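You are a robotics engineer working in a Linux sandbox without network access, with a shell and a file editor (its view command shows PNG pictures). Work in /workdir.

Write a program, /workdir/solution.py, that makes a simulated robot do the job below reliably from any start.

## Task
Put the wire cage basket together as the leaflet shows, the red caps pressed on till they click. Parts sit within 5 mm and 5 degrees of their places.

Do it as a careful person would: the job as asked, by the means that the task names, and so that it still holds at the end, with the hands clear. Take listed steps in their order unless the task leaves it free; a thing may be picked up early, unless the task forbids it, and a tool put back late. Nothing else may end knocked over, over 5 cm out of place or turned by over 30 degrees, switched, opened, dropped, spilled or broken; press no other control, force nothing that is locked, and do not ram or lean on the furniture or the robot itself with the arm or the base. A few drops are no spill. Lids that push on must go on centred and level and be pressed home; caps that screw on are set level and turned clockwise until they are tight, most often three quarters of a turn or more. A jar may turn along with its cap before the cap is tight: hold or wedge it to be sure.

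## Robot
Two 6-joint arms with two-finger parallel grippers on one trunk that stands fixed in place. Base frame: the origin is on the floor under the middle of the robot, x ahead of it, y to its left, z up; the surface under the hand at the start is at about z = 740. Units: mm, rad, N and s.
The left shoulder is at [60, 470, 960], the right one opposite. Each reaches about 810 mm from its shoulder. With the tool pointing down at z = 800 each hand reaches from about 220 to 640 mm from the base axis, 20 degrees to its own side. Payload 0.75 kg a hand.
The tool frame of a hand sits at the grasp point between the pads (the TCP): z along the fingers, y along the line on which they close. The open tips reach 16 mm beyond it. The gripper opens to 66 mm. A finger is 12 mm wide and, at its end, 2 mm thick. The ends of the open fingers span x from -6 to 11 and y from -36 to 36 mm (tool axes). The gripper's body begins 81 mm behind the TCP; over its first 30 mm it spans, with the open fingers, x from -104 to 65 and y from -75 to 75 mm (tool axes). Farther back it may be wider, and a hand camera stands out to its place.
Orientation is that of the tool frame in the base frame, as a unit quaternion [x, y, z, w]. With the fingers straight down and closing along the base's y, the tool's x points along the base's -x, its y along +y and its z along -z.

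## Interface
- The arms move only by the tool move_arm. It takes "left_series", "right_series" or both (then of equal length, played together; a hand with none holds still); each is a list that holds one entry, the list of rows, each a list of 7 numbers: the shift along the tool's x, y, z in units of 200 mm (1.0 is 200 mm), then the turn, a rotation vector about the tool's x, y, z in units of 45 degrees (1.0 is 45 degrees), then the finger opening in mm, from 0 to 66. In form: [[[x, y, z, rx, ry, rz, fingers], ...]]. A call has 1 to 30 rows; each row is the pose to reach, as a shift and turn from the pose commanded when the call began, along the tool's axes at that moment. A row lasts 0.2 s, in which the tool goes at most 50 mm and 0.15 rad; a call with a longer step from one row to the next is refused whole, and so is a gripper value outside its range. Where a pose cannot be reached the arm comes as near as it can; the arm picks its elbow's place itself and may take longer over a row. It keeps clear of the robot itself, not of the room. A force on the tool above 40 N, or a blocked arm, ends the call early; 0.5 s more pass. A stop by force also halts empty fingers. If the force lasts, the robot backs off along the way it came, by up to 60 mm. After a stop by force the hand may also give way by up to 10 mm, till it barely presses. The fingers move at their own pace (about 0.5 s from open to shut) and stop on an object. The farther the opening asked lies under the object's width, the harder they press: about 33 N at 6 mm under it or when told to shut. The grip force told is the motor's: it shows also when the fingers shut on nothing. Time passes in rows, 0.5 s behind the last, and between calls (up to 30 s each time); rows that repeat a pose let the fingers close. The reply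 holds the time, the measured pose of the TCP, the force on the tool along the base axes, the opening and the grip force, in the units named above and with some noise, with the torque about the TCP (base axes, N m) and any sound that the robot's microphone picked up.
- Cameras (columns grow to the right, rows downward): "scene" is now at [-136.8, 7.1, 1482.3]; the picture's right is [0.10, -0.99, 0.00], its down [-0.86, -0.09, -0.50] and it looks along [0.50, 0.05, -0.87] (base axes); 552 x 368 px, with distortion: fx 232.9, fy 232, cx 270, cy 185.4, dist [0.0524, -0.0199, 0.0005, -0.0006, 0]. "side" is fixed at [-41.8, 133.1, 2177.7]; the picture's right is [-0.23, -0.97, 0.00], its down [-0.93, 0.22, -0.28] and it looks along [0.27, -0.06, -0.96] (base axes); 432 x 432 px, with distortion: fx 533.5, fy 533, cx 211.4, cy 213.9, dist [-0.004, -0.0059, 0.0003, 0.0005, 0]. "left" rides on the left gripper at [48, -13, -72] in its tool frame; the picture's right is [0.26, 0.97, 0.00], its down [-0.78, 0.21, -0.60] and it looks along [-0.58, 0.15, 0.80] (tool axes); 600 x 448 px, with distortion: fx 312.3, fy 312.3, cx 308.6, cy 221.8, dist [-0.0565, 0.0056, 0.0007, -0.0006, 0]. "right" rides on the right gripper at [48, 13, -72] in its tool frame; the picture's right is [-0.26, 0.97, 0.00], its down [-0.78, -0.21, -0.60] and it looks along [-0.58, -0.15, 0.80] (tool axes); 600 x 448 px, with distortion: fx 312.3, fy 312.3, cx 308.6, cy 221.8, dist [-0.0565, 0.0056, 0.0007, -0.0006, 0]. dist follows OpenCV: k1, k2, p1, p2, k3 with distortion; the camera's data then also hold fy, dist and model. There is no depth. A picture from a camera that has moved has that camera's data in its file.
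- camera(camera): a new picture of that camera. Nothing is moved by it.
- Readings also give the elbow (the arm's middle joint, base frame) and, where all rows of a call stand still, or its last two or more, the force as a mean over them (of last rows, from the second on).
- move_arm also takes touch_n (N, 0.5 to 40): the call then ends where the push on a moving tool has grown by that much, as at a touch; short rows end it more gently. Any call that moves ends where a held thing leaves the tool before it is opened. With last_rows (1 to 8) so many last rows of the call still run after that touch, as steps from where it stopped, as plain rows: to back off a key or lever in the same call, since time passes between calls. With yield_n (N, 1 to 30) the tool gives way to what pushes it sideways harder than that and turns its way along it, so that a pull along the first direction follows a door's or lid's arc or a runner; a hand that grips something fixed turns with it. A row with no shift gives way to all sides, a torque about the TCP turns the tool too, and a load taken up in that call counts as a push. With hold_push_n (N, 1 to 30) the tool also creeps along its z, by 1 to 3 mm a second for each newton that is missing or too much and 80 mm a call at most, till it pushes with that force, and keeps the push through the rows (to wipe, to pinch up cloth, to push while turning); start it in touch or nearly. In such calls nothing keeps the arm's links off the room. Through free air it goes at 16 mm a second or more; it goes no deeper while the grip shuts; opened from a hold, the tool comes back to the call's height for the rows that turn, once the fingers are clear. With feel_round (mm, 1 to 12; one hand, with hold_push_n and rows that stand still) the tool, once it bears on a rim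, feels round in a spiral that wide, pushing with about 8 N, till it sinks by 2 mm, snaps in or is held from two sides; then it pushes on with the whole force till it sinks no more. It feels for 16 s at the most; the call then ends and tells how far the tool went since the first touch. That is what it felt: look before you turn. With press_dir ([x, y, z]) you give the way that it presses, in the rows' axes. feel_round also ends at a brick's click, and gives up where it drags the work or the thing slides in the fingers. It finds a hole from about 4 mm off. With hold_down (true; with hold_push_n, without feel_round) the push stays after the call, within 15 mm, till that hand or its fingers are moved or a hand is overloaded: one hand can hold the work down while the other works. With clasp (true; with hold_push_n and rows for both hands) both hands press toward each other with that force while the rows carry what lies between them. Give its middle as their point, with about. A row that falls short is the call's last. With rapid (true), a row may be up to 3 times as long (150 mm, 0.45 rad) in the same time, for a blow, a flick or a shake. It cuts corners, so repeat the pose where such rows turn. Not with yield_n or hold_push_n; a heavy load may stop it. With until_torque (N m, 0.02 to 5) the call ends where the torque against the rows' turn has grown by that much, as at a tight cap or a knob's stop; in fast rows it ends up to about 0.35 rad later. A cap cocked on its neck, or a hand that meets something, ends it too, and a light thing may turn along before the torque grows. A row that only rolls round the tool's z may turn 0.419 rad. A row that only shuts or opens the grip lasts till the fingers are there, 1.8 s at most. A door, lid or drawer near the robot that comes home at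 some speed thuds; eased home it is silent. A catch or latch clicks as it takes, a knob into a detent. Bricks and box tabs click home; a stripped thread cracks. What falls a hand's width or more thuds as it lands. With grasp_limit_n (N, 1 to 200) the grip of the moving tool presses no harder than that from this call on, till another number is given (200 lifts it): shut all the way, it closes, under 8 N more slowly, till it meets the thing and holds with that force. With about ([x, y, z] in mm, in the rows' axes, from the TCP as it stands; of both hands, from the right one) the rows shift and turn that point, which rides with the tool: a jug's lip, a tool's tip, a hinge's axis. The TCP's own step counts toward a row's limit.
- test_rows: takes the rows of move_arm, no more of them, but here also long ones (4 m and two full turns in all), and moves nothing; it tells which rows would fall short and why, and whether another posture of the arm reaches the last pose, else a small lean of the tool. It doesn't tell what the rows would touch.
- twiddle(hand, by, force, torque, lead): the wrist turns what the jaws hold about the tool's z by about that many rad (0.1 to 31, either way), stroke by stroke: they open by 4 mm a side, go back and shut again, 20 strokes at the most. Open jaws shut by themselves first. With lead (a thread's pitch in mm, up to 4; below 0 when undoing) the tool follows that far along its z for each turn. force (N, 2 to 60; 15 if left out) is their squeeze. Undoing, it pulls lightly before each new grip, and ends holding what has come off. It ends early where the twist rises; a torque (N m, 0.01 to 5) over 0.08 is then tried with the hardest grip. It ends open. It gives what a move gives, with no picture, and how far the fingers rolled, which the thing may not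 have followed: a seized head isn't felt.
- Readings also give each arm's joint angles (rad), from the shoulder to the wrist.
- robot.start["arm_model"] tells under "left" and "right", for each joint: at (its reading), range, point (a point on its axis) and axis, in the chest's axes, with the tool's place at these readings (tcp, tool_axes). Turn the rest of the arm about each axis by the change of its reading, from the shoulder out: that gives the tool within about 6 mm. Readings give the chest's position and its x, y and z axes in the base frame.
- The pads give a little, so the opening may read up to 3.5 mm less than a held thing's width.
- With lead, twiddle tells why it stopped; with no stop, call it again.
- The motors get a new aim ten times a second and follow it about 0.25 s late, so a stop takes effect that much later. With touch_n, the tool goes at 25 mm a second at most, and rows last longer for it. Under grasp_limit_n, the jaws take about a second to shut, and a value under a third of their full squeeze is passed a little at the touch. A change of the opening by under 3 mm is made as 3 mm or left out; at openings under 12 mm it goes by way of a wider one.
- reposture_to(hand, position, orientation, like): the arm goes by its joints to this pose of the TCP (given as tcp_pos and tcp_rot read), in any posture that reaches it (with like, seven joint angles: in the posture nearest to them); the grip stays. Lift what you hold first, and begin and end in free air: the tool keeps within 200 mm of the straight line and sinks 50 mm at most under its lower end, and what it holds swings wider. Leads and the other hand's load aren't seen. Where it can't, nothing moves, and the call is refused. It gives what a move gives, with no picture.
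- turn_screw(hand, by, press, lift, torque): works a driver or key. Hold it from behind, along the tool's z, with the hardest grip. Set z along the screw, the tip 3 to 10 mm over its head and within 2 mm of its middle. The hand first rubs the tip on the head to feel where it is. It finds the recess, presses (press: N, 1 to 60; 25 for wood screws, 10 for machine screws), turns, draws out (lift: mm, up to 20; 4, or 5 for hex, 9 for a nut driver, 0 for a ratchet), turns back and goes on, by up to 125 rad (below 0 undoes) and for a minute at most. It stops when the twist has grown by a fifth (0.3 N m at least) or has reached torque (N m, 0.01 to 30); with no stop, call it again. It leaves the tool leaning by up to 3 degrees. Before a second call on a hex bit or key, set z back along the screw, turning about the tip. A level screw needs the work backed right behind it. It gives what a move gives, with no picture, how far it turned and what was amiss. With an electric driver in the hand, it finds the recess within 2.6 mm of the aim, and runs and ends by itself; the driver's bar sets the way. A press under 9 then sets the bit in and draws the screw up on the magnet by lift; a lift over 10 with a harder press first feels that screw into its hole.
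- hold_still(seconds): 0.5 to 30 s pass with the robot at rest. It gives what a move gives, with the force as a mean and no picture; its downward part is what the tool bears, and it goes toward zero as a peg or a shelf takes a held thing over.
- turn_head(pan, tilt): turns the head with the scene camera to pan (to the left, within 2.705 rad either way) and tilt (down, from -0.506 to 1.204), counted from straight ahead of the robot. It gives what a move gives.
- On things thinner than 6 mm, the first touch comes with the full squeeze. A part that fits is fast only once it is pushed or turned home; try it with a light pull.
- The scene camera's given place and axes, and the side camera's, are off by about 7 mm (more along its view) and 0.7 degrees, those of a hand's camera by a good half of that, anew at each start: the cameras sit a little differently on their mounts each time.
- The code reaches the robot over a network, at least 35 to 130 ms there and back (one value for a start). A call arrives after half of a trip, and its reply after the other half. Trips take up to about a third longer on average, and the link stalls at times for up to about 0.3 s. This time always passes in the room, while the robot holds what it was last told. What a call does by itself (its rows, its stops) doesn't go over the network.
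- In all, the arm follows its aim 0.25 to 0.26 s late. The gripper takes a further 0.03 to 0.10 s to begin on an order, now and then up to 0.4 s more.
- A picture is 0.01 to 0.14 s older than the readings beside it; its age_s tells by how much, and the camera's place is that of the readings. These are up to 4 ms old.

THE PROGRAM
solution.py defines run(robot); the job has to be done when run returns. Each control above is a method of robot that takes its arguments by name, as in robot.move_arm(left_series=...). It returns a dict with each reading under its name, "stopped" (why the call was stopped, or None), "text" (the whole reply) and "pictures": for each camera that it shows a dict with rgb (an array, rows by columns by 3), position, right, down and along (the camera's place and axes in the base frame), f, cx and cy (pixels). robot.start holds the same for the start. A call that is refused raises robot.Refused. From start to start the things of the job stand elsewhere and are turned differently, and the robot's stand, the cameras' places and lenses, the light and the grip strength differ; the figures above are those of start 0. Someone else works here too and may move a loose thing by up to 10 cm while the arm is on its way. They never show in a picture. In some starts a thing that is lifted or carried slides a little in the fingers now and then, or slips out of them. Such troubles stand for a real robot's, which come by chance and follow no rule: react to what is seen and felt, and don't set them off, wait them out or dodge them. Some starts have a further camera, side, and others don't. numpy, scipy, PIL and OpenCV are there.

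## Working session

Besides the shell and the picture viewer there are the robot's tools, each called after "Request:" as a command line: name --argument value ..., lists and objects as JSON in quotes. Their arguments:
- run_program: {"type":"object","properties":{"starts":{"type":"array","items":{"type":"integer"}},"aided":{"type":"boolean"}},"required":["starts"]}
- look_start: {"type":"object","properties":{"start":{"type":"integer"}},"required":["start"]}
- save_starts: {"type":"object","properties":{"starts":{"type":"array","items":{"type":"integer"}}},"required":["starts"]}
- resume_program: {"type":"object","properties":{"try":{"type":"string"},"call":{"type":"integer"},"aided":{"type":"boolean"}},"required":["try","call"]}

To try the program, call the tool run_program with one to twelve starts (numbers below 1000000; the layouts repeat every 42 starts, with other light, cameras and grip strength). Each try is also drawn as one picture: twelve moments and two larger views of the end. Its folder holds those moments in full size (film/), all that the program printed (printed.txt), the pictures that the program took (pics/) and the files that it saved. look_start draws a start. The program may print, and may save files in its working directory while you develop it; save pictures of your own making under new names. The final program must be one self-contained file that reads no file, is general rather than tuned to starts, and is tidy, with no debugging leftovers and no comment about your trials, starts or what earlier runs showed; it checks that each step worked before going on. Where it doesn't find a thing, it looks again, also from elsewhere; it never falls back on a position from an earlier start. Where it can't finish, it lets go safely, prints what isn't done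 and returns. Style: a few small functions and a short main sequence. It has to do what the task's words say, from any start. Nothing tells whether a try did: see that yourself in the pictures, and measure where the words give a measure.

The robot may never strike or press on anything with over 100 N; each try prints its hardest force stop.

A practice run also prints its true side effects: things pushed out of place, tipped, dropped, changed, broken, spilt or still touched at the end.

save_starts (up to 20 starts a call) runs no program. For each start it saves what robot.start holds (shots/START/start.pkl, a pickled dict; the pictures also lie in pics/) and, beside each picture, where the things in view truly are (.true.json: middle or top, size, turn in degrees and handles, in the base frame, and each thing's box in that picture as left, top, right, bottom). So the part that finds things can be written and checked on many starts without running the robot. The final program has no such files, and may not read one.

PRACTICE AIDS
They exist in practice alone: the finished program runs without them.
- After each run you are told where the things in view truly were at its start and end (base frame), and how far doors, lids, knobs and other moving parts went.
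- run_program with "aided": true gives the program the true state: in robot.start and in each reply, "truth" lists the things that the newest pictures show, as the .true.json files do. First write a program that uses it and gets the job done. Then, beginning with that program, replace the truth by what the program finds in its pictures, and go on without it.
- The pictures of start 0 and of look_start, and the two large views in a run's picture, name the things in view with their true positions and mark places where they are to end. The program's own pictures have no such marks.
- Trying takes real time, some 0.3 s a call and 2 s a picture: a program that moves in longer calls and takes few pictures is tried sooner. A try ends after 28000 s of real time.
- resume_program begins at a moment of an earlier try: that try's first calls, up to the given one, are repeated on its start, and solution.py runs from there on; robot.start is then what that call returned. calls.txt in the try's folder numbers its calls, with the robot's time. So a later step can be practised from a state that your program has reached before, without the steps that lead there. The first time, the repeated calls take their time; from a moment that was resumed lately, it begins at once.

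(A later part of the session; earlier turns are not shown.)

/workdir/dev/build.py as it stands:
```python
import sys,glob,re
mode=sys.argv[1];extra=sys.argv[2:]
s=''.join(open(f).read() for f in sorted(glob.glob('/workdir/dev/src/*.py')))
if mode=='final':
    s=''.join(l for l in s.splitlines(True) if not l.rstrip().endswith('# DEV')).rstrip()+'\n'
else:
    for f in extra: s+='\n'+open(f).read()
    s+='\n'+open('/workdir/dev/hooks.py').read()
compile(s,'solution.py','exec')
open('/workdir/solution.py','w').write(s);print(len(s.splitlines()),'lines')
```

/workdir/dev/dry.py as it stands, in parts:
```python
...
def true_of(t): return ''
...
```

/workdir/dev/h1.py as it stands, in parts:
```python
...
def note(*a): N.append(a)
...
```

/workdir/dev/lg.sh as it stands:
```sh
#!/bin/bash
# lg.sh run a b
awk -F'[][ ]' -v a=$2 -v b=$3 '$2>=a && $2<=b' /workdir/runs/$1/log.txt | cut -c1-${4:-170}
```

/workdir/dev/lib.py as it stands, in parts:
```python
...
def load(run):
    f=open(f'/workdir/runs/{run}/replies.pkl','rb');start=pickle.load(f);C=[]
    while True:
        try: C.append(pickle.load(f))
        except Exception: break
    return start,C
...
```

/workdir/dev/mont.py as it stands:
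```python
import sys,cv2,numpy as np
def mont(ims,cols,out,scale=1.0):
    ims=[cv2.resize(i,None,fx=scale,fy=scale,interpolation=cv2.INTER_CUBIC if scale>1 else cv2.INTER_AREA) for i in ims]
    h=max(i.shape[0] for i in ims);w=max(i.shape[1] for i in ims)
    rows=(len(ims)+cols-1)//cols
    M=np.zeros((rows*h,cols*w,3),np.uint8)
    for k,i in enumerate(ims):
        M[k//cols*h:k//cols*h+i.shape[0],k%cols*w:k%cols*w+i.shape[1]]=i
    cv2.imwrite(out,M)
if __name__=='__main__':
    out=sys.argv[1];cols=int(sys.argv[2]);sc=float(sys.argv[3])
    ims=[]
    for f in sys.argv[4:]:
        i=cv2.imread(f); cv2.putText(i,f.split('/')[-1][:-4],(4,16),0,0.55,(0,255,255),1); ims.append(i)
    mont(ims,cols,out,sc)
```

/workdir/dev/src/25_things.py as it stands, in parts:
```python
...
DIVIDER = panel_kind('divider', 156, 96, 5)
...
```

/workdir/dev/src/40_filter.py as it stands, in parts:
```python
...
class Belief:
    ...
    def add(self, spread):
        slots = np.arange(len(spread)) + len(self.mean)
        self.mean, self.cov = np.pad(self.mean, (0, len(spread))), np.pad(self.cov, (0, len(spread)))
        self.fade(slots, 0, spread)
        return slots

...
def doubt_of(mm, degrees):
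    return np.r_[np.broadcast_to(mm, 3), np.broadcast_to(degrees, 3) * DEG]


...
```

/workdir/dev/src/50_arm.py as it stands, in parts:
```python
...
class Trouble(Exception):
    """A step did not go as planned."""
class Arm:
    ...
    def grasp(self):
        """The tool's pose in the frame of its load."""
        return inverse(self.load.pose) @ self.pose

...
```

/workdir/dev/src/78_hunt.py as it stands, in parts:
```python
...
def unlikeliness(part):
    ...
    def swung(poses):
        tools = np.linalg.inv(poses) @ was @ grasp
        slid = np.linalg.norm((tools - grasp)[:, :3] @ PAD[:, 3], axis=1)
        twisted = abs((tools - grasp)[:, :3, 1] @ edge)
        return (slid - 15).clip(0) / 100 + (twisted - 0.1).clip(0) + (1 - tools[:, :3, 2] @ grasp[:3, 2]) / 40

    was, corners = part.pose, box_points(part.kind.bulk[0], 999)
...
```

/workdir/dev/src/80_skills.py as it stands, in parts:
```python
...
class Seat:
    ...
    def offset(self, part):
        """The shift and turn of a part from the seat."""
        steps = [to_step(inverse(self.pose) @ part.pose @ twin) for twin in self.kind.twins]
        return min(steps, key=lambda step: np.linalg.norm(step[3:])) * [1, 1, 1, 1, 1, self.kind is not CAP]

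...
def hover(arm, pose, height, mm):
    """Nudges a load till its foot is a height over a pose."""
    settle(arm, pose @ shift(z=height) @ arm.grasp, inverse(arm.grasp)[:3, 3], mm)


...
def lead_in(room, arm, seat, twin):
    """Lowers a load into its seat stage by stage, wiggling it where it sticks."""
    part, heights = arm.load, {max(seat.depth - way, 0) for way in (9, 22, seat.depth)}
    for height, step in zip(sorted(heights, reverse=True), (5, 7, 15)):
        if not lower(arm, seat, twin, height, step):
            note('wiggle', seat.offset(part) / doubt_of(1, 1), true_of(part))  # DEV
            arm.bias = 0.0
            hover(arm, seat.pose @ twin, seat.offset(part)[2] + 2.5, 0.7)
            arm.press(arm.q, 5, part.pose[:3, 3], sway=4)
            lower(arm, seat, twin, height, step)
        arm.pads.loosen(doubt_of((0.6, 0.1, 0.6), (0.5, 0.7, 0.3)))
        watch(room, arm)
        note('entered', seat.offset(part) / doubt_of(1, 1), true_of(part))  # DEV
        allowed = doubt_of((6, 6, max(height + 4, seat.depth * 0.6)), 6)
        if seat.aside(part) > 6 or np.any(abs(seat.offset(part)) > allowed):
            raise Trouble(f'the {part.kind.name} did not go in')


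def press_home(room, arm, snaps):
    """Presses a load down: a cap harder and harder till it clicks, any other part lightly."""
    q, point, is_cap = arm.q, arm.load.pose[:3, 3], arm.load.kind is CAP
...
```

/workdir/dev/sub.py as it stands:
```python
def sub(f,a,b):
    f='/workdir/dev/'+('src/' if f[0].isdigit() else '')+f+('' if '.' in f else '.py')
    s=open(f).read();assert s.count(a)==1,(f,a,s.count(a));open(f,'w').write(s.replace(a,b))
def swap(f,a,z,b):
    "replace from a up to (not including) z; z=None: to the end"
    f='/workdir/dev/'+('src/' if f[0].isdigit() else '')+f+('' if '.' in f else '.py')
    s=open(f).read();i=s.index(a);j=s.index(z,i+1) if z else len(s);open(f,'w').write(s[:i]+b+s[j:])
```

```bash
cd /workdir/dev; export OMP_NUM_THREADS=1 OPENBLAS_NUM_THREADS=1; grep -n "FOUND\|TROUBLE\|plan \|DROP\|gripped" ../runs/026_start180/log.txt | sed -n '/368\|36[0-9] /,$p' | cut -c1-170 | sed 's/^[0-9]*://' | head -40; ls ../runs/026_start180/clue* | sed 's/.*clue//;s/.pkl//' | tr '\n' ' '
```

```text
[362 749s] gripped 5.90 est-true [-4.8  3.1 -0.1] yaw -79.0 tilt 1
[367 755s] plan handover right at 18,111 lean 16 roll 0 tilt 16 [355.  -70.  958.5] [0. 0. 1.]
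[370 762s] TROUBLE forced drop
[370 762s] DROP short panel [ 422.5   68.1 1011.4] est-true [-45.8 -36.2 239.9] yaw -2.0 tilt 1
[383 797s] FOUND short panel [-0.6 -0.8  0. ] est-true [-4.8  3.8  2.3] yaw -94.0 tilt 90
[391 824s] FOUND short panel [-0.6 -0.8 -0. ] est-true [-4.8  4.   2.3] yaw -94.0 tilt 90
[391 824s] plan short panel 34.86 left at -78,62 lean 70 roll -0 tilt -70 True
[398 841s] gripped 9.00 est-true [-4.6  2.2 -0.9] yaw -92.0 tilt 90
[400 844s] TROUBLE the left hand missed the short panel
[402 849s] plan short panel 35.61 left at -78,62 lean 70 roll -0 tilt -70 True
[406 858s] TROUBLE the short panel is not where it should be
[417 888s] FOUND short panel [ 0.6  0.8 -0. ] est-true [-4.9  2.5  1.1] yaw -92.0 tilt 90
[425 912s] FOUND short panel [-0.6 -0.8  0. ] est-true [-4.7  3.4  1.2] yaw -92.0 tilt 90
[425 912s] plan short panel 32.83 left at -78,62 lean 70 roll -0 tilt -70 True
[431 928s] gripped 8.60 est-true [-3.   4.3 -1.6] yaw -92.0 tilt 90
[437 935s] plan handover right at 0,109 lean 8 roll 0 tilt -8 [ 472.8  -91.  1020. ] [-1.  0.  0.]
[447 964s] gripped 0.00 est-true [6.4 2.1 1.4] yaw 146.0 tilt 93
[449 967s] TROUBLE the right hand missed the short panel
[452 977s] plan handover right at 0,109 lean 8 roll 0 tilt -8 [ 472.8  -91.  1020. ] [-1.  0.  0.]
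[455 984s] TROUBLE the short panel has slid in the fingers
[463 1004s] FOUND short panel [-1.   0.   0.1] est-true [-5.  -0.   2.4] yaw -36.0 tilt 85
[468 1018s] FOUND short panel [-1.   0.   0.1] est-true [-5.4  2.6  2.4] yaw -39.0 tilt 85
[468 1018s] plan handover right at 0,109 lean 8 roll 0 tilt -8 [ 472.8  -91.  1080. ] [-1.  0.  0.]
[480 1044s] gripped 0.00 est-true [-13.    0.9  -1.1] yaw -172.0 tilt 97
[482 1048s] TROUBLE the right hand missed the short panel
[485 1057s] plan handover right at 0,109 lean 8 roll 0 tilt -8 [ 472.8  -91.  1080. ] [-1.  0.  0.]
[488 1064s] TROUBLE the short panel has slid in the fingers
[496 1081s] FOUND short panel [-1.  -0.1 -0.1] est-true [-1.5  4.6 -0.3] yaw -174.0 tilt 98
[501 1093s] FOUND short panel [-1.  -0.  -0.1] est-true [-3.1  3.2  0.2] yaw -174.0 tilt 98
[501 1093s] plan handover right at 0,109 lean 8 roll 0 tilt -8 [ 475.6  -80.7 1020. ] [-1. -0.  0.]
[512 1119s] gripped 5.90 est-true [ 7.6  0.4 -0.1] yaw -17.0 tilt 84
[514 1122s] TROUBLE GAVE UP the short panel has slid in the fingers
[521 1148s] plan long panel 4.69 left at -44,120 lean 60 roll 60 tilt 0 False
[529 1162s] gripped 4.30 est-true [-4.   4.6  0.1] yaw -79.0 tilt 1
[566 1230s] plan long panel 1.22 left at -18,111 lean 32 roll 0 tilt -32 False
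[572 1241s] gripped 5.90 est-true [-4.7  4.6  0.1] yaw -79.0 tilt 2
[580 1255s] TROUBLE forced drop
[580 1255s] DROP long panel [408.   26.  931.4] est-true [-75.1  18.9 155.9] yaw -98.0 tilt 90
[593 1290s] FOUND long panel [ 0.5  0.8 -0. ] est-true [-1.9  4.3  1.7] yaw -98.0 tilt 90
[601 1315s] FOUND long panel [ 0.5  0.8 -0. ] est-true [-2.3  3.9  1.9] yaw -98.0 tilt 90
0181 0183 0185 0188 0191 0193 0196 0293 0295 0297 0300 0303 0305 0308 0375 0377 0379 0382 0385 0387 0390 0409 0411 0413 0416 0419 0421 0424 0458 0460 0462 0465 0467 0491 0493 0495 0498 0500 0585 0587 0589 0592 0595 0597 0600 0622 0624 0626 0629 0631 0749 0751 0753 0756 0759 0761 0764 0934 0936 0938 0941 0943 0946 0948 1023 1025 1027 1030 1033 1035 
```

```bash
cd /workdir/dev; ls ../runs/026_start180/o04[2-8]* | sed 's/.*o0//;s/.jpg//' | tr '\n' ' '; bash lg.sh 026_start180 437 449 | cut -c1-160; cd ../runs/026_start180; python3 ../../dev/mont.py /tmp/m.png 3 0.8 o0428.jpg o0440.jpg o0442.jpg o0444.jpg o0474.jpg o0476.jpg 2>&1 | tail -1
```

```text
421 424 427 429 436 437 440 443 445 452 455 457 460 462 465 467 471 474 476 485 488 [437 935s]   look head m0 de0:71/84 ra1:37/90 st2:24/89 le3:46/85 lo6:21/73 po8:14/51 po9:13/54 po10:17/64 po11:16/69
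[437 935s] plan handover right at 0,109 lean 8 roll 0 tilt -8 [ 472.8  -91.  1020. ] [-1.  0.  0.]
[437 935s]   tilt 51
[440 947s]   look right m36 de0:15/98 ra1:42/68 le3:64/84 sh5:143/79(d15) sh6:94/87 lo7:31/85 lo8:35/85 po10:61/69 po12:60/71
[440 947s]   look right m36 de0:15/98 ra1:41/71 le3:64/84 sh5:143/79(d15) sh6:95/87 lo7:31/83 lo8:35/85 po10:61/67 po12:60/72
[443 958s]   look right m10 de0:192/98 st2:26/98 le3:100/86 di4:32/21 sh5:80/42 po9:102/75 po11:108/76
[445 960s]   look right m2 de0:105/99 le3:91/81 di4:36/15 sh5:92/39 po9:49/70
[445 960s]   look right m2 de0:105/99 le3:91/81 sh4:92/39 po8:49/71
[447 964s] gripped 0.00 est-true [6.4 2.1 1.4] yaw 146.0 tilt 93
[449 967s] TROUBLE the right hand missed the short panel
```

```bash
cd /workdir/runs/026_start180; python3 ../../dev/mont.py /tmp/m.png 3 0.75 o0427.jpg o0440.jpg o0443.jpg o0445.jpg o0474.jpg o0476.jpg
```

```text
(no output)
```

View /tmp/m.png

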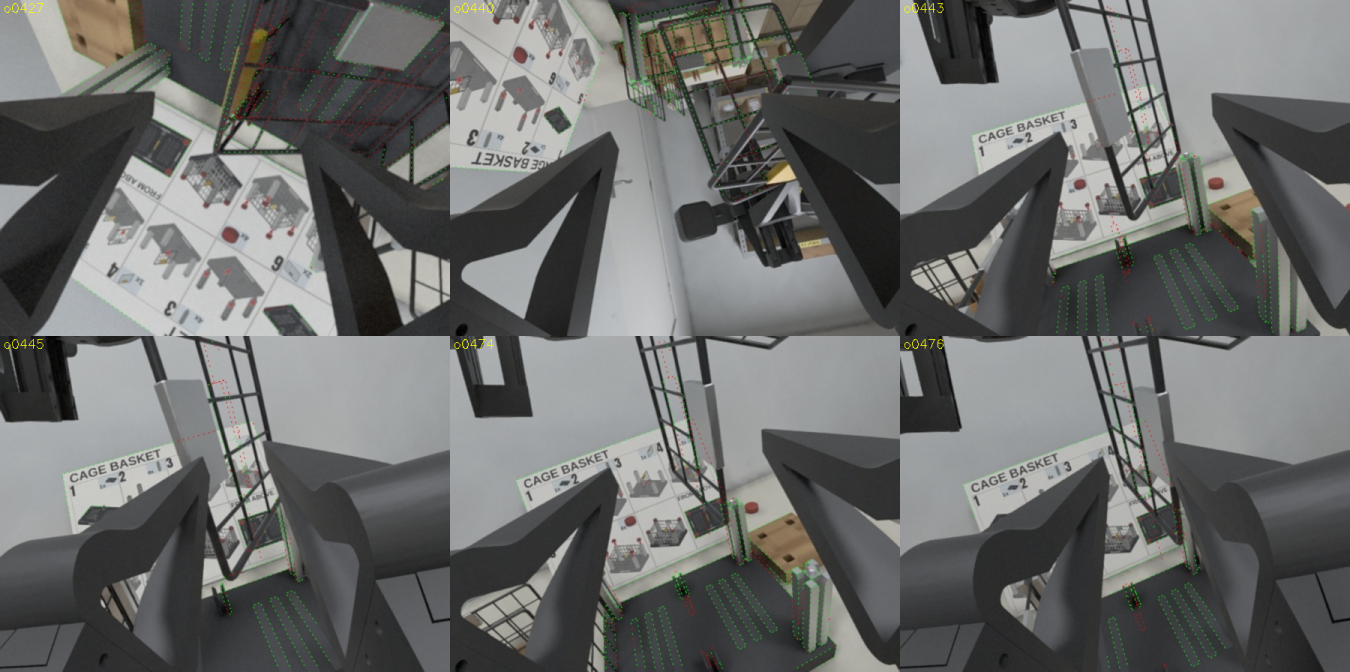

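```bash
cd /workdir/runs; cat 02[0-7]_*/log.txt 2>/dev/null | grep -o "gripped [0-9.]*" | awk '{printf "%.0f\n",$2*2}' | sort -n | uniq -c | awk '{printf "%s:%s ",$2/2,$1}'; echo; cd ../dev; cat > /tmp/w.py <<'EOF'
import sys,glob,pickle,collections
C=collections.Counter()
for d in sorted(glob.glob('/workdir/runs/02[2367]_*/replies.pkl')):
    f=open(d,'rb');pickle.load(f);S=set()
    while 1:
        try: n,kw,r=pickle.load(f)
        except Exception: break
        if isinstance(r,dict):
            for s in('left','right'):
                w=r.get(s+'_grip_width')
                if w and 6.4<w<12: S.add(round(w*2)/2)
    if S: print(d.split('/')[-2],sorted(S))
EOF
timeout 500 python3 /tmp/w.py
```

```text
0:11 0.5:2 1:4 2:7 2.5:3 4:66 4.5:12 5.5:97 6:211 8.5:1 9:1 16.5:1 17:1 27:31 27.5:297 30:2 34:83 34.5:114 35:62 
026_start180 [7.5, 8.0, 8.5, 9.0]
```

```bash
cd /workdir/dev; export OMP_NUM_THREADS=1 OPENBLAS_NUM_THREADS=1; cat > /tmp/e3.py <<'EOF'
from sub import *
sub('78_hunt','''        return (slid - 15).clip(0) / 100 + (twisted - 0.1).clip(0) + (1 - tools[:, :3, 2] @ grasp[:3, 2]) / 40
''','''        turned = 3 - np.sum(tools[:, :3, :3] * grasp[:3, :3], axis=(1, 2))
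        return (slid - 15).clip(0) / 100 + (twisted - 0.1).clip(0) + turned / 80
''')
sub('80_skills','''            raise Trouble(f'the {part.kind.name} did not go in')
''','''            raise Trouble(f'the {part.kind.name} did not go in')
    if part.kind is DIVIDER and abs(seat.offset(part)[0]) > 1.5:   # its clips do not guide it lengthwise
        hover(arm, seat.pose @ twin, 0.5, 1.2)
        note('centred', seat.offset(part) / doubt_of(1, 1), true_of(part))  # DEV
''')
EOF
PYTHONPATH=. python3 /tmp/e3.py; grep -l "slid in the" ../runs/0{18,19,20,21,22,23,26}*/log.txt | cut -d/ -f3 | tr '\n' ' '; timeout 500 python3 h1.py 020_start10 021_start38 019_start33 2>&1 | grep held
```

```text
018_start1 018_start15 018_start24 018_start29 019_start28 019_start33 020_start10 020_start11 021_start102 022_start101 023_start128 026_start168 026_start171 026_start172 026_start180 026_start184 start10 318 short held d2 tilt 18/17 gone 1 [37.4 36.6] [19, 45, 36, 50, 34]
start33 400 long  held d7 tilt 29/27 gone 25 [17.6 17.2] [2, 47, 34, 0, 4]
start33 417 long  held d200 tilt 8/64 gone 72 [10.1  9.5] [13, 13, 7, 10, 6]
```

```bash
cd /workdir/dev; export OMP_NUM_THREADS=1 OPENBLAS_NUM_THREADS=1; sed -i 's/        if not held and not hasattr(g\[0\]\[1\],.before.): continue/        if not held: continue/' h1.py; (timeout 560 python3 h1.py 018_start1 018_start15 018_start24 018_start29 019_start28 2>&1 | cut -c1-150) & timeout 560 python3 h1.py 020_start11 021_start102 022_start101 023_start128 026_start168 026_start184 026_start180 2>&1 | cut -c1-150; wait
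```

```text
start1 311 divid held d4 tilt 44/43 gone 40 [36.7 35.4] [26, 46, 39, 38, 35]
start1 438 short held d4 tilt 40/39 gone 23 [37.3 36.6] [27, 40, 41, 39, 39]
start1 472 short held d35 tilt 94/2 gone 22 [14.1 13.7] [29, 23, 18, 0, 0]
start1 490 short held d375 tilt 79/55 gone 12 [8.7 8.5] [60, 0, 0, -5, -2]
start15 419 short held d14 tilt 34/35 gone 13 [19.4 18.9] [0, 35, 23]
start15 431 short held d481 tilt 39/20 gone 435 [15.5 14.4] [2, 1, 43, 34, -5]
start102 211 divid held d6 tilt 6/2 gone 4 [30.4 29.6] [11, 36, 35, 40, 27]
start101 359 long  held d9 tilt 18/17 gone 6 [42.1 41.5] [28, 38, 44, 50, 48]
start101 375 long  held d5 tilt 13/13 gone 5 [40.6 39.9] [23, 43, 46, 43, 45]
start168 346 short held d6 tilt 15/15 gone 7 [37.4 36.5] [18, 46, 33, 48, 39]
start184 280 divid held d4 tilt 28/26 gone 2 [36.7 36.2] [22, 42, 32, 48, 37]
start184 437 short held d4 tilt 25/27 gone 1 [35.  34.6] [28, 44, 30, 42, 29]
start180 458 short held d4 tilt 85/85 gone 5 [29.8 29. ] [26, 29, 38, 28, 26]
start180 491 short held d4 tilt 97/98 gone 5 [26.1 25.4] [19, 31, 34, 25, 20]
start180 622 long  held d39 tilt 122/152 gone 15 [20.1 19. ] [29, 13, 28, 32, 0]
```

```bash
cd /workdir/dev; export OMP_NUM_THREADS=1 OPENBLAS_NUM_THREADS=1; timeout 300 python3 dry.py 3 | tail -2; cp -r src old/src028; python3 build.py dev
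```

```text
3  p7H p0(t5) p0 p0(t7) d1 s0 s7H l7w l1 c9 c11 c9 c13 | 711s cpu98
2076 lines
```

Request:
run_program --starts '[219,220,221,222,223,224,225,226,227,228,229,230]' --aided true

```text
start 219: the program ran to its end; ended at 1099 s after 549 calls; force stops 0; side effects: none; picture: runs/028_start219/film.png
truly, at the start (base frame, mm): basket deck middle [442.0, -69.0, 774.0], turned -94.0 degrees; corner post middle [481.0, -319.0, 825.0], turned -74.0 degrees; corner post middle [501.0, -389.0, 825.0], turned -74.0 degrees; corner post middle [404.0, -342.0, 825.0], turned -74.0 degrees; corner post middle [424.0, -411.0, 825.0], turned -74.0 degrees; long wire panel middle [543.0, 249.0, 813.0], turned -91.0 degrees; long wire panel middle [478.0, 250.0, 813.0], turned -91.0 degrees; short wire panel middle [413.0, 252.0, 813.0], turned -91.0 degrees; short wire panel middle [348.0, 253.0, 813.0], turned -91.0 degrees; low wire divider middle [283.0, 254.0, 800.0], turned -91.0 degrees; post cap middle [270.0, -106.0, 749.0], turned -40.0 degrees; post cap middle [271.0, -331.0, 749.0], turned -19.0 degrees; post cap middle [671.0, -391.0, 749.0], turned -10.0 degrees; post cap middle [437.0, -488.0, 749.0], turned 42.0 degrees; post stand middle [453.0, -365.0, 755.0], turned -74.0 degrees; panel rack middle [412.0, 252.0, 765.0], turned -91.0 degrees
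truly, at the end (base frame, mm): basket deck middle [442.0, -69.0, 774.0], turned -94.0 degrees; corner post middle [346.0, -190.0, 827.0], turned -95.0 degrees; corner post middle [539.0, 53.0, 827.0], turned -95.0 degrees; corner post middle [364.0, 65.0, 827.0], turned -94.0 degrees; corner post middle [521.0, -203.0, 827.0], turned 176.0 degrees; long wire panel middle [355.0, -64.0, 833.0], turned -94.0 degrees; long wire panel middle [530.0, -76.0, 833.0], turned -94.0 degrees; short wire panel middle [451.0, 60.0, 833.0], turned 176.0 degrees; short wire panel middle [433.0, -196.0, 833.0], turned 176.0 degrees; low wire divider middle [443.0, -70.0, 820.0], turned 176.0 degrees; post cap middle [346.0, -190.0, 906.0], turned -125.0 degrees; post cap middle [521.0, -203.0, 906.0], turned 74.0 degrees; post cap middle [539.0, 53.0, 906.0], turned 10.0 degrees; post cap middle [364.0, 65.0, 906.0], turned -41.0 degrees; light switch rocker middle [786.0, 250.0, 1243.0], turned to 7.0 degrees (shut -7.0, open 7.0)
truly, parts that move: light switch rocker turns from -7 (shut) to 7 (open) degrees: 7 at the start, 7 to 7 on the way, 7 at the end

start 220: the program ran to its end; ended at 1167 s after 588 calls; force stops 0; side effects: none; picture: runs/028_start220/film.png
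truly, at the start (base frame, mm): basket deck middle [594.0, -53.0, 774.0], turned -83.0 degrees; corner post middle [684.0, -312.0, 825.0], turned -101.0 degrees; corner post middle [671.0, -382.0, 825.0], turned -101.0 degrees; corner post middle [606.0, -296.0, 825.0], turned -101.0 degrees; corner post middle [592.0, -367.0, 825.0], turned -101.0 degrees; long wire panel middle [674.0, 318.0, 813.0], turned -93.0 degrees; long wire panel middle [609.0, 321.0, 813.0], turned -93.0 degrees; short wire panel middle [544.0, 324.0, 813.0], turned -93.0 degrees; short wire panel middle [479.0, 327.0, 813.0], turned -93.0 degrees; low wire divider middle [414.0, 330.0, 800.0], turned -93.0 degrees; post cap middle [417.0, -4.0, 749.0], turned 29.0 degrees; post cap middle [477.0, -278.0, 749.0], turned -26.0 degrees; post cap middle [497.0, -430.0, 749.0], turned -153.0 degrees; post cap middle [758.0, -324.0, 749.0], turned 95.0 degrees
truly, at the end (base frame, mm): basket deck middle [594.0, -53.0, 774.0], turned -83.0 degrees; corner post middle [523.0, -191.0, 827.0], turned -83.0 degrees; corner post middle [491.0, 63.0, 827.0], turned -84.0 degrees; corner post middle [666.0, 85.0, 827.0], turned 97.0 degrees; corner post middle [697.0, -169.0, 827.0], turned -173.0 degrees; long wire panel middle [507.0, -65.0, 833.0], turned -83.0 degrees; long wire panel middle [681.0, -42.0, 833.0], turned -83.0 degrees; short wire panel middle [579.0, 74.0, 833.0], turned -172.0 degrees; short wire panel middle [610.0, -180.0, 833.0], turned -173.0 degrees; low wire divider middle [594.0, -51.0, 820.0], turned 7.0 degrees; post cap middle [666.0, 85.0, 906.0], turned 3.0 degrees; post cap middle [697.0, -169.0, 906.0], turned -66.0 degrees; post cap middle [491.0, 63.0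, 906.0], turned 173.0 degrees; post cap middle [523.0, -191.0, 906.0], turned -172.0 degrees
truly, parts that move: light switch rocker turns from -7 (shut) to 7 (open) degrees: 7 at the start, 7 to 7 on the way, 7 at the end

start 221: the program ran to its end; ended at 1141 s after 553 calls; force stops 0; side effects: none; picture: runs/028_start221/film.png
truly, at the start (base frame, mm): basket deck middle [468.0, -23.0, 774.0], turned -90.0 degrees; corner post middle [676.0, -293.0, 825.0], turned -99.0 degrees; corner post middle [665.0, -364.0, 825.0], turned -99.0 degrees; corner post middle [597.0, -280.0, 825.0], turned -99.0 degrees; corner post middle [586.0, -351.0, 825.0], turned -99.0 degrees; long wire panel middle [590.0, 289.0, 813.0], turned -87.0 degrees; long wire panel middle [525.0, 285.0, 813.0], turned -87.0 degrees; short wire panel middle [460.0, 281.0, 813.0], turned -87.0 degrees; short wire panel middle [395.0, 277.0, 813.0], turned -87.0 degrees; low wire divider middle [330.0, 273.0, 800.0], turned -87.0 degrees; post cap middle [326.0, -362.0, 749.0], turned -7.0 degrees; post cap middle [449.0, -227.0, 749.0], turned -161.0 degrees; post cap middle [315.0, -10.0, 749.0], turned 122.0 degrees; post cap middle [434.0, -379.0, 749.0], turned 18.0 degrees; panel rack middle [459.0, 281.0, 765.0], turned -87.0 degrees
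truly, at the end (base frame, mm): basket deck middle [468.0, -23.0, 774.0], turned -90.0 degrees; corner post middle [380.0, -151.0, 827.0], turned -91.0 degrees; corner post middle [380.0, 105.0, 827.0], turned -90.0 degrees; corner post middle [556.0, -151.0, 827.0], turned -90.0 degrees; corner post middle [556.0, 105.0, 827.0], turned 0.0 degrees; long wire panel middle [380.0, -23.0, 833.0], turned -90.0 degrees; long wire panel middle [557.0, -24.0, 833.0], turned -90.0 degrees; short wire panel middle [467.0, 105.0, 833.0], turned -179.0 degrees; short wire panel middle [467.0, -152.0, 833.0], turned 180.0 degrees; low wire divider middle [468.0, -24.0, 820.0], turned 180.0 degrees; post cap middle [556.0, -151.0, 906.0], turned -145.0 degrees; post cap middle [380.0, -151.0, 906.0], turned 61.0 degrees; post cap middle [556.0, 105.0, 906.0], turned 29.0 degrees; post cap middle [380.0, 105.0, 906.0], turned -60.0 degrees; light switch rocker middle [835.0, 300.0, 1243.0], turned to 7.0 degrees (shut -7.0, open 7.0)
truly, parts that move: light switch rocker turns from -7 (shut) to 7 (open) degrees: 7 at the start, 7 to 7 on the way, 7 at the end

start 222: the program ran to its end; ended at 1207 s after 583 calls; force stops 0; side effects: none; picture: runs/028_start222/film.png
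truly, at the start (base frame, mm): basket deck middle [464.0, -25.0, 774.0], turned 88.0 degrees; corner post middle [580.0, -224.0, 825.0], turned -90.0 degrees; corner post middle [580.0, -296.0, 825.0], turned -90.0 degrees; corner post middle [500.0, -224.0, 825.0], turned -90.0 degrees; corner post middle [500.0, -296.0, 825.0], turned -90.0 degrees; long wire panel middle [586.0, 329.0, 813.0], turned -79.0 degrees; long wire panel middle [523.0, 317.0, 813.0], turned -79.0 degrees; short wire panel middle [459.0, 305.0, 813.0], turned -79.0 degrees; short wire panel middle [395.0, 293.0, 813.0], turned -79.0 degrees; low wire divider middle [331.0, 281.0, 800.0], turned -79.0 degrees; post cap middle [711.0, -285.0, 749.0], turned 123.0 degrees; post cap middle [411.0, -298.0, 749.0], turned -4.0 degrees; post cap middle [469.0, -393.0, 749.0], turned -152.0 degrees; post cap middle [390.0, -423.0, 749.0], turned 61.0 degrees; panel rack middle [458.0, 305.0, 765.0], turned -79.0 degrees; leaflet middle [743.0, 1.0, 873.0], turned -91.0 degrees
truly, at the end (base frame, mm): basket deck middle [464.0, -25.0, 774.0], turned 88.0 degrees; corner post middle [371.0, -150.0, 827.0], turned -92.0 degrees; corner post middle [547.0, -157.0, 827.0], turned -92.0 degrees; corner post middle [380.0, 106.0, 827.0], turned -92.0 degrees; corner post middle [556.0, 99.0, 827.0], turned -2.0 degrees; long wire panel middle [376.0, -21.0, 833.0], turned -92.0 degrees; long wire panel middle [551.0, -30.0, 833.0], turned -92.0 degrees; short wire panel middle [467.0, 103.0, 833.0], turned 177.0 degrees; short wire panel middle [459.0, -154.0, 833.0], turned 178.0 degrees; low wire divider middle [463.0, -24.0, 820.0], turned 178.0 degrees; post cap middle [547.0, -157.0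, 906.0], turned 147.0 degrees; post cap middle [371.0, -150.0, 906.0], turned -53.0 degrees; post cap middle [380.0, 106.0, 906.0], turned -149.0 degrees; post cap middle [556.0, 99.0, 906.0], turned -180.0 degrees; light switch rocker middle [836.0, 350.0, 1243.0], turned to 7.0 degrees (shut -7.0, open 7.0)
truly, parts that move: light switch rocker turns from -7 (shut) to 7 (open) degrees: 7 at the start, 7 to 7 on the way, 7 at the end

start 223: the program ran to its end; ended at 1220 s after 608 calls; force stops 0; side effects: none; picture: runs/028_start223/film.png
truly, at the start (base frame, mm): basket deck middle [466.0, 61.0, 774.0], turned -92.0 degrees; corner post middle [659.0, -187.0, 825.0], turned -92.0 degrees; corner post middle [656.0, -259.0, 825.0], turned -92.0 degrees; corner post middle [579.0, -184.0, 825.0], turned -92.0 degrees; corner post middle [576.0, -256.0, 825.0], turned -92.0 degrees; long wire panel middle [607.0, 381.0, 813.0], turned -91.0 degrees; long wire panel middle [542.0, 383.0, 813.0], turned -91.0 degrees; short wire panel middle [477.0, 385.0, 813.0], turned -91.0 degrees; short wire panel middle [412.0, 386.0, 813.0], turned -91.0 degrees; low wire divider middle [347.0, 388.0, 800.0], turned -91.0 degrees; post cap middle [306.0, -40.0, 749.0], turned 54.0 degrees; post cap middle [378.0, -242.0, 749.0], turned -88.0 degrees; post cap middle [335.0, -333.0, 749.0], turned -7.0 degrees; post cap middle [442.0, -146.0, 749.0], turned 168.0 degrees; panel rack middle [476.0, 385.0, 765.0], turned -91.0 degrees
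truly, at the end (base frame, mm): basket deck middle [466.0, 61.0, 774.0], turned -92.0 degrees; corner post middle [374.0, -65.0, 827.0], turned -92.0 degrees; corner post middle [382.0, 191.0, 827.0], turned -1.0 degrees; corner post middle [550.0, -70.0, 827.0], turned -91.0 degrees; corner post middle [557.0, 186.0, 827.0], turned -92.0 degrees; long wire panel middle [377.0, 62.0, 833.0], turned -92.0 degrees; long wire panel middle [554.0, 57.0, 833.0], turned -92.0 degrees; short wire panel middle [462.0, -68.0, 833.0], turned 178.0 degrees; short wire panel middle [469.0, 188.0, 833.0], turned 179.0 degrees; low wire divider middle [466.0, 59.0, 820.0], turned 178.0 degrees; post cap middle [382.0, 191.0, 906.0], turned 63.0 degrees; post cap middle [557.0, 186.0, 906.0], turned 13.0 degrees; post cap middle [550.0, -70.0, 906.0], turned -64.0 degrees; post cap middle [374.0, -65.0, 906.0], turned -9.0 degrees; light switch rocker middle [835.0, 400.0, 1243.0], turned to 7.0 degrees (shut -7.0, open 7.0)
truly, parts that move: light switch rocker turns from -7 (shut) to 7 (open) degrees: 7 at the start, 7 to 7 on the way, 7 at the end

start 224: the program ran to its end; ended at 1296 s after 666 calls; force stops 0; side effects: none; picture: runs/028_start224/film.png
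truly, at the start (base frame, mm): basket deck middle [589.0, 55.0, 774.0], turned -87.0 degrees; corner post middle [610.0, -202.0, 825.0], turned -85.0 degrees; corner post middle [616.0, -273.0, 825.0], turned -85.0 degrees; corner post middle [530.0, -209.0, 825.0], turned -85.0 degrees; corner post middle [536.0, -280.0, 825.0], turned -85.0 degrees; long wire panel middle [691.0, 365.0, 813.0], turned -91.0 degrees; long wire panel middle [626.0, 367.0, 813.0], turned -91.0 degrees; short wire panel middle [561.0, 369.0, 813.0], turned -91.0 degrees; short wire panel middle [496.0, 370.0, 813.0], turned -91.0 degrees; low wire divider middle [431.0, 372.0, 800.0], turned -91.0 degrees; post cap middle [691.0, -176.0, 749.0], turned 162.0 degrees; post cap middle [420.0, -319.0, 749.0], turned -25.0 degrees; post cap middle [543.0, -422.0, 749.0], turned 51.0 degrees; post cap middle [421.0, -104.0, 749.0], turned -94.0 degrees
truly, at the end (base frame, mm): basket deck middle [589.0, 55.0, 774.0], turned -87.0 degrees; corner post middle [508.0, -77.0, 827.0], turned -87.0 degrees; corner post middle [494.0, 178.0, 827.0], turned 93.0 degrees; corner post middle [670.0, 188.0, 827.0], turned 93.0 degrees; corner post middle [683.0, -68.0, 827.0], turned -177.0 degrees; long wire panel middle [501.0, 50.0, 833.0], turned -87.0 degrees; long wire panel middle [677.0, 59.0, 833.0], turned -87.0 degrees; short wire panel middle [581.0, 183.0, 833.0], turned 3.0 degrees; short wire panel middle [595.0, -72.0, 833.0], turned -177.0 degrees; low wire divider middle [591.0, 54.0, 820.0], turned -177.0 degrees; post cap middle [508.0, -77.0, 906.0], turned -121.0 degrees; post cap middle [494.0, 178.0, 906.0], turned 113.0 degrees; post cap middle [683.0, -68.0, 906.0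], turned 37.0 degrees; post cap middle [670.0, 188.0, 906.0], turned -45.0 degrees

start 225: the program ran to its end; ended at 1168 s after 543 calls; force stops 0; side effects: none; picture: runs/028_start225/film.png
truly, at the start (base frame, mm): basket deck middle [406.0, 16.0, 774.0], turned -1.0 degrees; corner post middle [545.0, -248.0, 825.0], turned -71.0 degrees; corner post middle [569.0, -316.0, 825.0], turned -71.0 degrees; corner post middle [469.0, -275.0, 825.0], turned -71.0 degrees; corner post middle [493.0, -343.0, 825.0], turned -71.0 degrees; long wire panel middle [561.0, 304.0, 813.0], turned -90.0 degrees; long wire panel middle [496.0, 305.0, 813.0], turned -90.0 degrees; short wire panel middle [431.0, 305.0, 813.0], turned -90.0 degrees; short wire panel middle [366.0, 305.0, 813.0], turned -90.0 degrees; low wire divider middle [300.0, 305.0, 800.0], turned -90.0 degrees; post cap middle [272.0, -138.0, 749.0], turned -179.0 degrees; post cap middle [294.0, -342.0, 749.0], turned -63.0 degrees; post cap middle [273.0, -276.0, 749.0], turned 39.0 degrees; post cap middle [425.0, -174.0, 749.0], turned 18.0 degrees; panel rack middle [430.0, 305.0, 765.0], turned -90.0 degrees; post stand middle [519.0, -296.0, 755.0], turned -71.0 degrees
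truly, at the end (base frame, mm): basket deck middle [406.0, 16.0, 774.0], turned -1.0 degrees; corner post middle [276.0, -69.0, 827.0], turned 178.0 degrees; corner post middle [532.0, -75.0, 827.0], turned 179.0 degrees; corner post middle [280.0, 107.0, 827.0], turned -1.0 degrees; corner post middle [536.0, 101.0, 827.0], turned -1.0 degrees; long wire panel middle [405.0, -72.0, 833.0], turned 179.0 degrees; long wire panel middle [407.0, 105.0, 833.0], turned 179.0 degrees; short wire panel middle [534.0, 12.0, 833.0], turned -91.0 degrees; short wire panel middle [278.0, 19.0, 833.0], turned -92.0 degrees; low wire divider middle [405.0, 16.0, 820.0], turned 89.0 degrees; post cap middle [280.0, 107.0, 906.0], turned 146.0 degrees; post cap middle [532.0, -75.0, 906.0], turned -128.0 degrees; post cap middle [276.0, -69.0, 906.0], turned -57.0 degrees; post cap middle [536.0, 101.0, 906.0], turned 58.0 degrees; light switch rocker middle [786.0, 350.0, 1243.0], turned to 7.0 degrees (shut -7.0, open 7.0)
truly, parts that move: light switch rocker turns from -7 (shut) to 7 (open) degrees: 7 at the start, 7 to 7 on the way, 7 at the end

start 226: the program ran to its end; ended at 1169 s after 550 calls; force stops 0; side effects: none; picture: runs/028_start226/film.png
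truly, at the start (base frame, mm): basket deck middle [434.0, -58.0, 774.0], turned 93.0 degrees; corner post middle [509.0, -325.0, 825.0], turned -102.0 degrees; corner post middle [495.0, -395.0, 825.0], turned -102.0 degrees; corner post middle [431.0, -309.0, 825.0], turned -102.0 degrees; corner post middle [416.0, -379.0, 825.0], turned -102.0 degrees; long wire panel middle [534.0, 317.0, 813.0], turned -79.0 degrees; long wire panel middle [470.0, 305.0, 813.0], turned -79.0 degrees; short wire panel middle [406.0, 292.0, 813.0], turned -79.0 degrees; short wire panel middle [342.0, 280.0, 813.0], turned -79.0 degrees; low wire divider middle [278.0, 267.0, 800.0], turned -79.0 degrees; post cap middle [630.0, -374.0, 749.0], turned 135.0 degrees; post cap middle [279.0, -253.0, 749.0], turned -171.0 degrees; post cap middle [313.0, -449.0, 749.0], turned 36.0 degrees; post cap middle [314.0, -357.0, 749.0], turned 128.0 degrees; panel rack middle [405.0, 292.0, 765.0], turned -79.0 degrees; post stand middle [463.0, -352.0, 755.0], turned -102.0 degrees
truly, at the end (base frame, mm): basket deck middle [434.0, -58.0, 774.0], turned 93.0 degrees; corner post middle [528.0, -182.0, 827.0], turned 3.0 degrees; corner post middle [516.0, 74.0, 827.0], turned -87.0 degrees; corner post middle [340.0, 66.0, 827.0], turned -87.0 degrees; corner post middle [352.0, -190.0, 827.0], turned -88.0 degrees; long wire panel middle [346.0, -62.0, 833.0], turned -87.0 degrees; long wire panel middle [522.0, -55.0, 833.0], turned -87.0 degrees; short wire panel middle [439.0, -186.0, 833.0], turned -177.0 degrees; short wire panel middle [428.0, 70.0, 833.0], turned -177.0 degrees; low wire divider middle [436.0, -59.0, 820.0], turned -177.0 degrees; post cap middle [516.0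, 74.0, 906.0], turned 128.0 degrees; post cap middle [340.0, 66.0, 906.0], turned 76.0 degrees; post cap middle [352.0, -190.0, 906.0], turned 80.0 degrees; post cap middle [528.0, -182.0, 906.0], turned -1.0 degrees; light switch rocker middle [786.0, 300.0, 1243.0], turned to 7.0 degrees (shut -7.0, open 7.0)
truly, parts that move: light switch rocker turns from -7 (shut) to 7 (open) degrees: 7 at the start, 7 to 7 on the way, 7 at the end

start 227: the program ran to its end; ended at 1219 s after 606 calls; force stops 0; side effects: none; picture: runs/028_start227/film.png
truly, at the start (base frame, mm): basket deck middle [521.0, 121.0, 774.0], turned -89.0 degrees; corner post middle [688.0, -152.0, 825.0], turned -83.0 degrees; corner post middle [697.0, -224.0, 825.0], turned -83.0 degrees; corner post middle [609.0, -162.0, 825.0], turned -83.0 degrees; corner post middle [618.0, -234.0, 825.0], turned -83.0 degrees; long wire panel middle [645.0, 466.0, 813.0], turned -84.0 degrees; long wire panel middle [581.0, 459.0, 813.0], turned -84.0 degrees; short wire panel middle [516.0, 452.0, 813.0], turned -84.0 degrees; short wire panel middle [452.0, 445.0, 813.0], turned -84.0 degrees; low wire divider middle [387.0, 438.0, 800.0], turned -84.0 degrees; post cap middle [365.0, 146.0, 749.0], turned -28.0 degrees; post cap middle [406.0, -169.0, 749.0], turned 11.0 degrees; post cap middle [366.0, 48.0, 749.0], turned -146.0 degrees; post cap middle [481.0, -174.0, 749.0], turned -38.0 degrees; panel rack middle [515.0, 451.0, 765.0], turned -84.0 degrees
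truly, at the end (base frame, mm): basket deck middle [521.0, 121.0, 774.0], turned -89.0 degrees; corner post middle [435.0, -9.0, 827.0], turned -89.0 degrees; corner post middle [430.0, 248.0, 827.0], turned 1.0 degrees; corner post middle [612.0, -4.0, 827.0], turned -89.0 degrees; corner post middle [606.0, 252.0, 827.0], turned 91.0 degrees; long wire panel middle [608.0, 122.0, 833.0], turned -89.0 degrees; long wire panel middle [432.0, 120.0, 833.0], turned 91.0 degrees; short wire panel middle [517.0, 250.0, 833.0], turned -179.0 degrees; short wire panel middle [523.0, -7.0, 833.0], turned -178.0 degrees; low wire divider middle [519.0, 123.0, 820.0], turned -179.0 degrees; post cap middle [430.0, 248.0, 906.0], turned 110.0 degrees; post cap middle [612.0, -4.0, 906.0], turned -27.0 degrees; post cap middle [606.0, 252.0, 906.0], turned 165.0 degrees; post cap middle [435.0, -9.0, 906.0], turned -51.0 degrees; light switch rocker middle [886.0, 450.0, 1243.0], turned to 7.0 degrees (shut -7.0, open 7.0)
truly, parts that move: light switch rocker turns from -7 (shut) to 7 (open) degrees: 7 at the start, 7 to 7 on the way, 7 at the end

start 228: the program ran to its end; ended at 1204 s after 609 calls; force stops 0; side effects: none; picture: runs/028_start228/film.png
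truly, at the start (base frame, mm): basket deck middle [486.0, 71.0, 774.0], turned -90.0 degrees; corner post middle [641.0, -221.0, 825.0], turned -109.0 degrees; corner post middle [618.0, -289.0, 825.0], turned -109.0 degrees; corner post middle [566.0, -195.0, 825.0], turned -109.0 degrees; corner post middle [542.0, -263.0, 825.0], turned -109.0 degrees; long wire panel middle [599.0, 399.0, 813.0], turned -86.0 degrees; long wire panel middle [534.0, 394.0, 813.0], turned -86.0 degrees; short wire panel middle [470.0, 389.0, 813.0], turned -86.0 degrees; short wire panel middle [405.0, 384.0, 813.0], turned -86.0 degrees; low wire divider middle [340.0, 380.0, 800.0], turned -86.0 degrees; post cap middle [435.0, -134.0, 749.0], turned -103.0 degrees; post cap middle [457.0, -199.0, 749.0], turned 39.0 degrees; post cap middle [351.0, -169.0, 749.0], turned 2.0 degrees; post cap middle [350.0, -261.0, 749.0], turned -10.0 degrees; panel rack middle [469.0, 389.0, 765.0], turned -86.0 degrees; leaflet middle [739.0, 75.0, 873.0], turned -90.0 degrees
truly, at the end (base frame, mm): basket deck middle [486.0, 71.0, 774.0], turned -90.0 degrees; corner post middle [399.0, 200.0, 827.0], turned -90.0 degrees; corner post middle [574.0, 199.0, 827.0], turned -1.0 degrees; corner post middle [398.0, -56.0, 827.0], turned -90.0 degrees; corner post middle [574.0, -57.0, 827.0], turned 180.0 degrees; long wire panel middle [398.0, 73.0, 833.0], turned -90.0 degrees; long wire panel middle [574.0, 70.0, 833.0], turned -90.0 degrees; short wire panel middle [486.0, -56.0, 833.0], turned 179.0 degrees; short wire panel middle [487.0, 200.0, 833.0], turned 180.0 degrees; low wire divider middle [484.0, 70.0, 820.0], turned 180.0 degrees; post cap middle [574.0, -57.0, 906.0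], turned -121.0 degrees; post cap middle [398.0, -56.0, 906.0], turned 111.0 degrees; post cap middle [399.0, 200.0, 906.0], turned -57.0 degrees; post cap middle [574.0, 199.0, 906.0], turned 91.0 degrees; light switch rocker middle [836.0, 400.0, 1243.0], turned to 7.0 degrees (shut -7.0, open 7.0)
truly, parts that move: light switch rocker turns from -7 (shut) to 7 (open) degrees: 7 at the start, 7 to 7 on the way, 7 at the end

start 229: the program ran to its end; ended at 1146 s after 565 calls; force stops 0; side effects: none; picture: runs/028_start229/film.png
truly, at the start (base frame, mm): basket deck middle [524.0, 2.0, 774.0], turned -90.0 degrees; corner post middle [611.0, -241.0, 825.0], turned -84.0 degrees; corner post middle [618.0, -313.0, 825.0], turned -84.0 degrees; corner post middle [531.0, -249.0, 825.0], turned -84.0 degrees; corner post middle [538.0, -321.0, 825.0], turned -84.0 degrees; long wire panel middle [649.0, 355.0, 813.0], turned -93.0 degrees; long wire panel middle [584.0, 358.0, 813.0], turned -93.0 degrees; short wire panel middle [519.0, 361.0, 813.0], turned -93.0 degrees; short wire panel middle [454.0, 364.0, 813.0], turned -93.0 degrees; low wire divider middle [389.0, 367.0, 800.0], turned -93.0 degrees; post cap middle [430.0, -213.0, 749.0], turned -135.0 degrees; post cap middle [426.0, -357.0, 749.0], turned -59.0 degrees; post cap middle [363.0, -376.0, 749.0], turned 163.0 degrees; post cap middle [366.0, 50.0, 749.0], turned 36.0 degrees; panel rack middle [518.0, 361.0, 765.0], turned -93.0 degrees; leaflet middle [791.0, 2.0, 873.0], turned -91.0 degrees
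truly, at the end (base frame, mm): basket deck middle [524.0, 2.0, 774.0], turned -90.0 degrees; corner post middle [437.0, 130.0, 827.0], turned -90.0 degrees; corner post middle [434.0, -126.0, 827.0], turned -90.0 degrees; corner post middle [613.0, 129.0, 827.0], turned 89.0 degrees; corner post middle [611.0, -127.0, 827.0], turned 180.0 degrees; long wire panel middle [435.0, 2.0, 833.0], turned -90.0 degrees; long wire panel middle [612.0, -1.0, 833.0], turned -90.0 degrees; short wire panel middle [523.0, 130.0, 833.0], turned 180.0 degrees; short wire panel middle [522.0, -127.0, 833.0], turned 180.0 degrees; low wire divider middle [524.0, 0.0, 820.0], turned 180.0 degrees; post cap middle [611.0, -127.0, 906.0], turned -153.0 degrees; post cap middle [437.0, 130.0, 906.0], turned -123.0 degrees; post cap middle [434.0, -126.0, 906.0], turned 102.0 degrees; post cap middle [613.0, 129.0, 906.0], turned -61.0 degrees; light switch rocker middle [886.0, 350.0, 1243.0], turned to 7.0 degrees (shut -7.0, open 7.0)
truly, parts that move: light switch rocker turns from -7 (shut) to 7 (open) degrees: 7 at the start, 7 to 7 on the way, 7 at the end

start 230: the program ran to its end; ended at 1215 s after 584 calls; force stops 0; side effects: none; picture: runs/028_start230/film.png
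truly, at the start (base frame, mm): basket deck middle [461.0, -63.0, 774.0], turned -89.0 degrees; corner post middle [489.0, -285.0, 825.0], turned -93.0 degrees; corner post middle [484.0, -356.0, 825.0], turned -93.0 degrees; corner post middle [409.0, -280.0, 825.0], turned -93.0 degrees; corner post middle [404.0, -352.0, 825.0], turned -93.0 degrees; long wire panel middle [560.0, 287.0, 813.0], turned -89.0 degrees; long wire panel middle [495.0, 286.0, 813.0], turned -89.0 degrees; short wire panel middle [430.0, 285.0, 813.0], turned -89.0 degrees; short wire panel middle [365.0, 284.0, 813.0], turned -89.0 degrees; low wire divider middle [300.0, 283.0, 800.0], turned -89.0 degrees; post cap middle [294.0, -272.0, 749.0], turned 64.0 degrees; post cap middle [360.0, -434.0, 749.0], turned 155.0 degrees; post cap middle [311.0, 110.0, 749.0], turned -99.0 degrees; post cap middle [284.0, -172.0, 749.0], turned -163.0 degrees; panel rack middle [429.0, 285.0, 765.0], turned -89.0 degrees; post stand middle [447.0, -318.0, 755.0], turned -93.0 degrees
truly, at the end (base frame, mm): basket deck middle [461.0, -63.0, 774.0], turned -89.0 degrees; corner post middle [551.0, -190.0, 827.0], turned 1.0 degrees; corner post middle [548.0, 66.0, 827.0], turned 1.0 degrees; corner post middle [372.0, 64.0, 827.0], turned -90.0 degrees; corner post middle [375.0, -192.0, 827.0], turned 90.0 degrees; long wire panel middle [373.0, -64.0, 833.0], turned -90.0 degrees; long wire panel middle [549.0, -61.0, 833.0], turned 90.0 degrees; short wire panel middle [462.0, -191.0, 833.0], turned -180.0 degrees; short wire panel middle [460.0, 65.0, 833.0], turned -179.0 degrees; low wire divider middle [461.0, -61.0, 820.0], turned -179.0 degrees; post cap middle [375.0, -192.0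, 906.0], turned -170.0 degrees; post cap middle [372.0, 64.0, 906.0], turned 160.0 degrees; post cap middle [548.0, 66.0, 906.0], turned -148.0 degrees; post cap middle [551.0, -190.0, 906.0], turned -61.0 degrees; light switch rocker middle [785.0, 300.0, 1243.0], turned to 7.0 degrees (shut -7.0, open 7.0)
truly, parts that move: light switch rocker turns from -7 (shut) to 7 (open) degrees: 7 at the start, 7 to 7 on the way, 7 at the end
```

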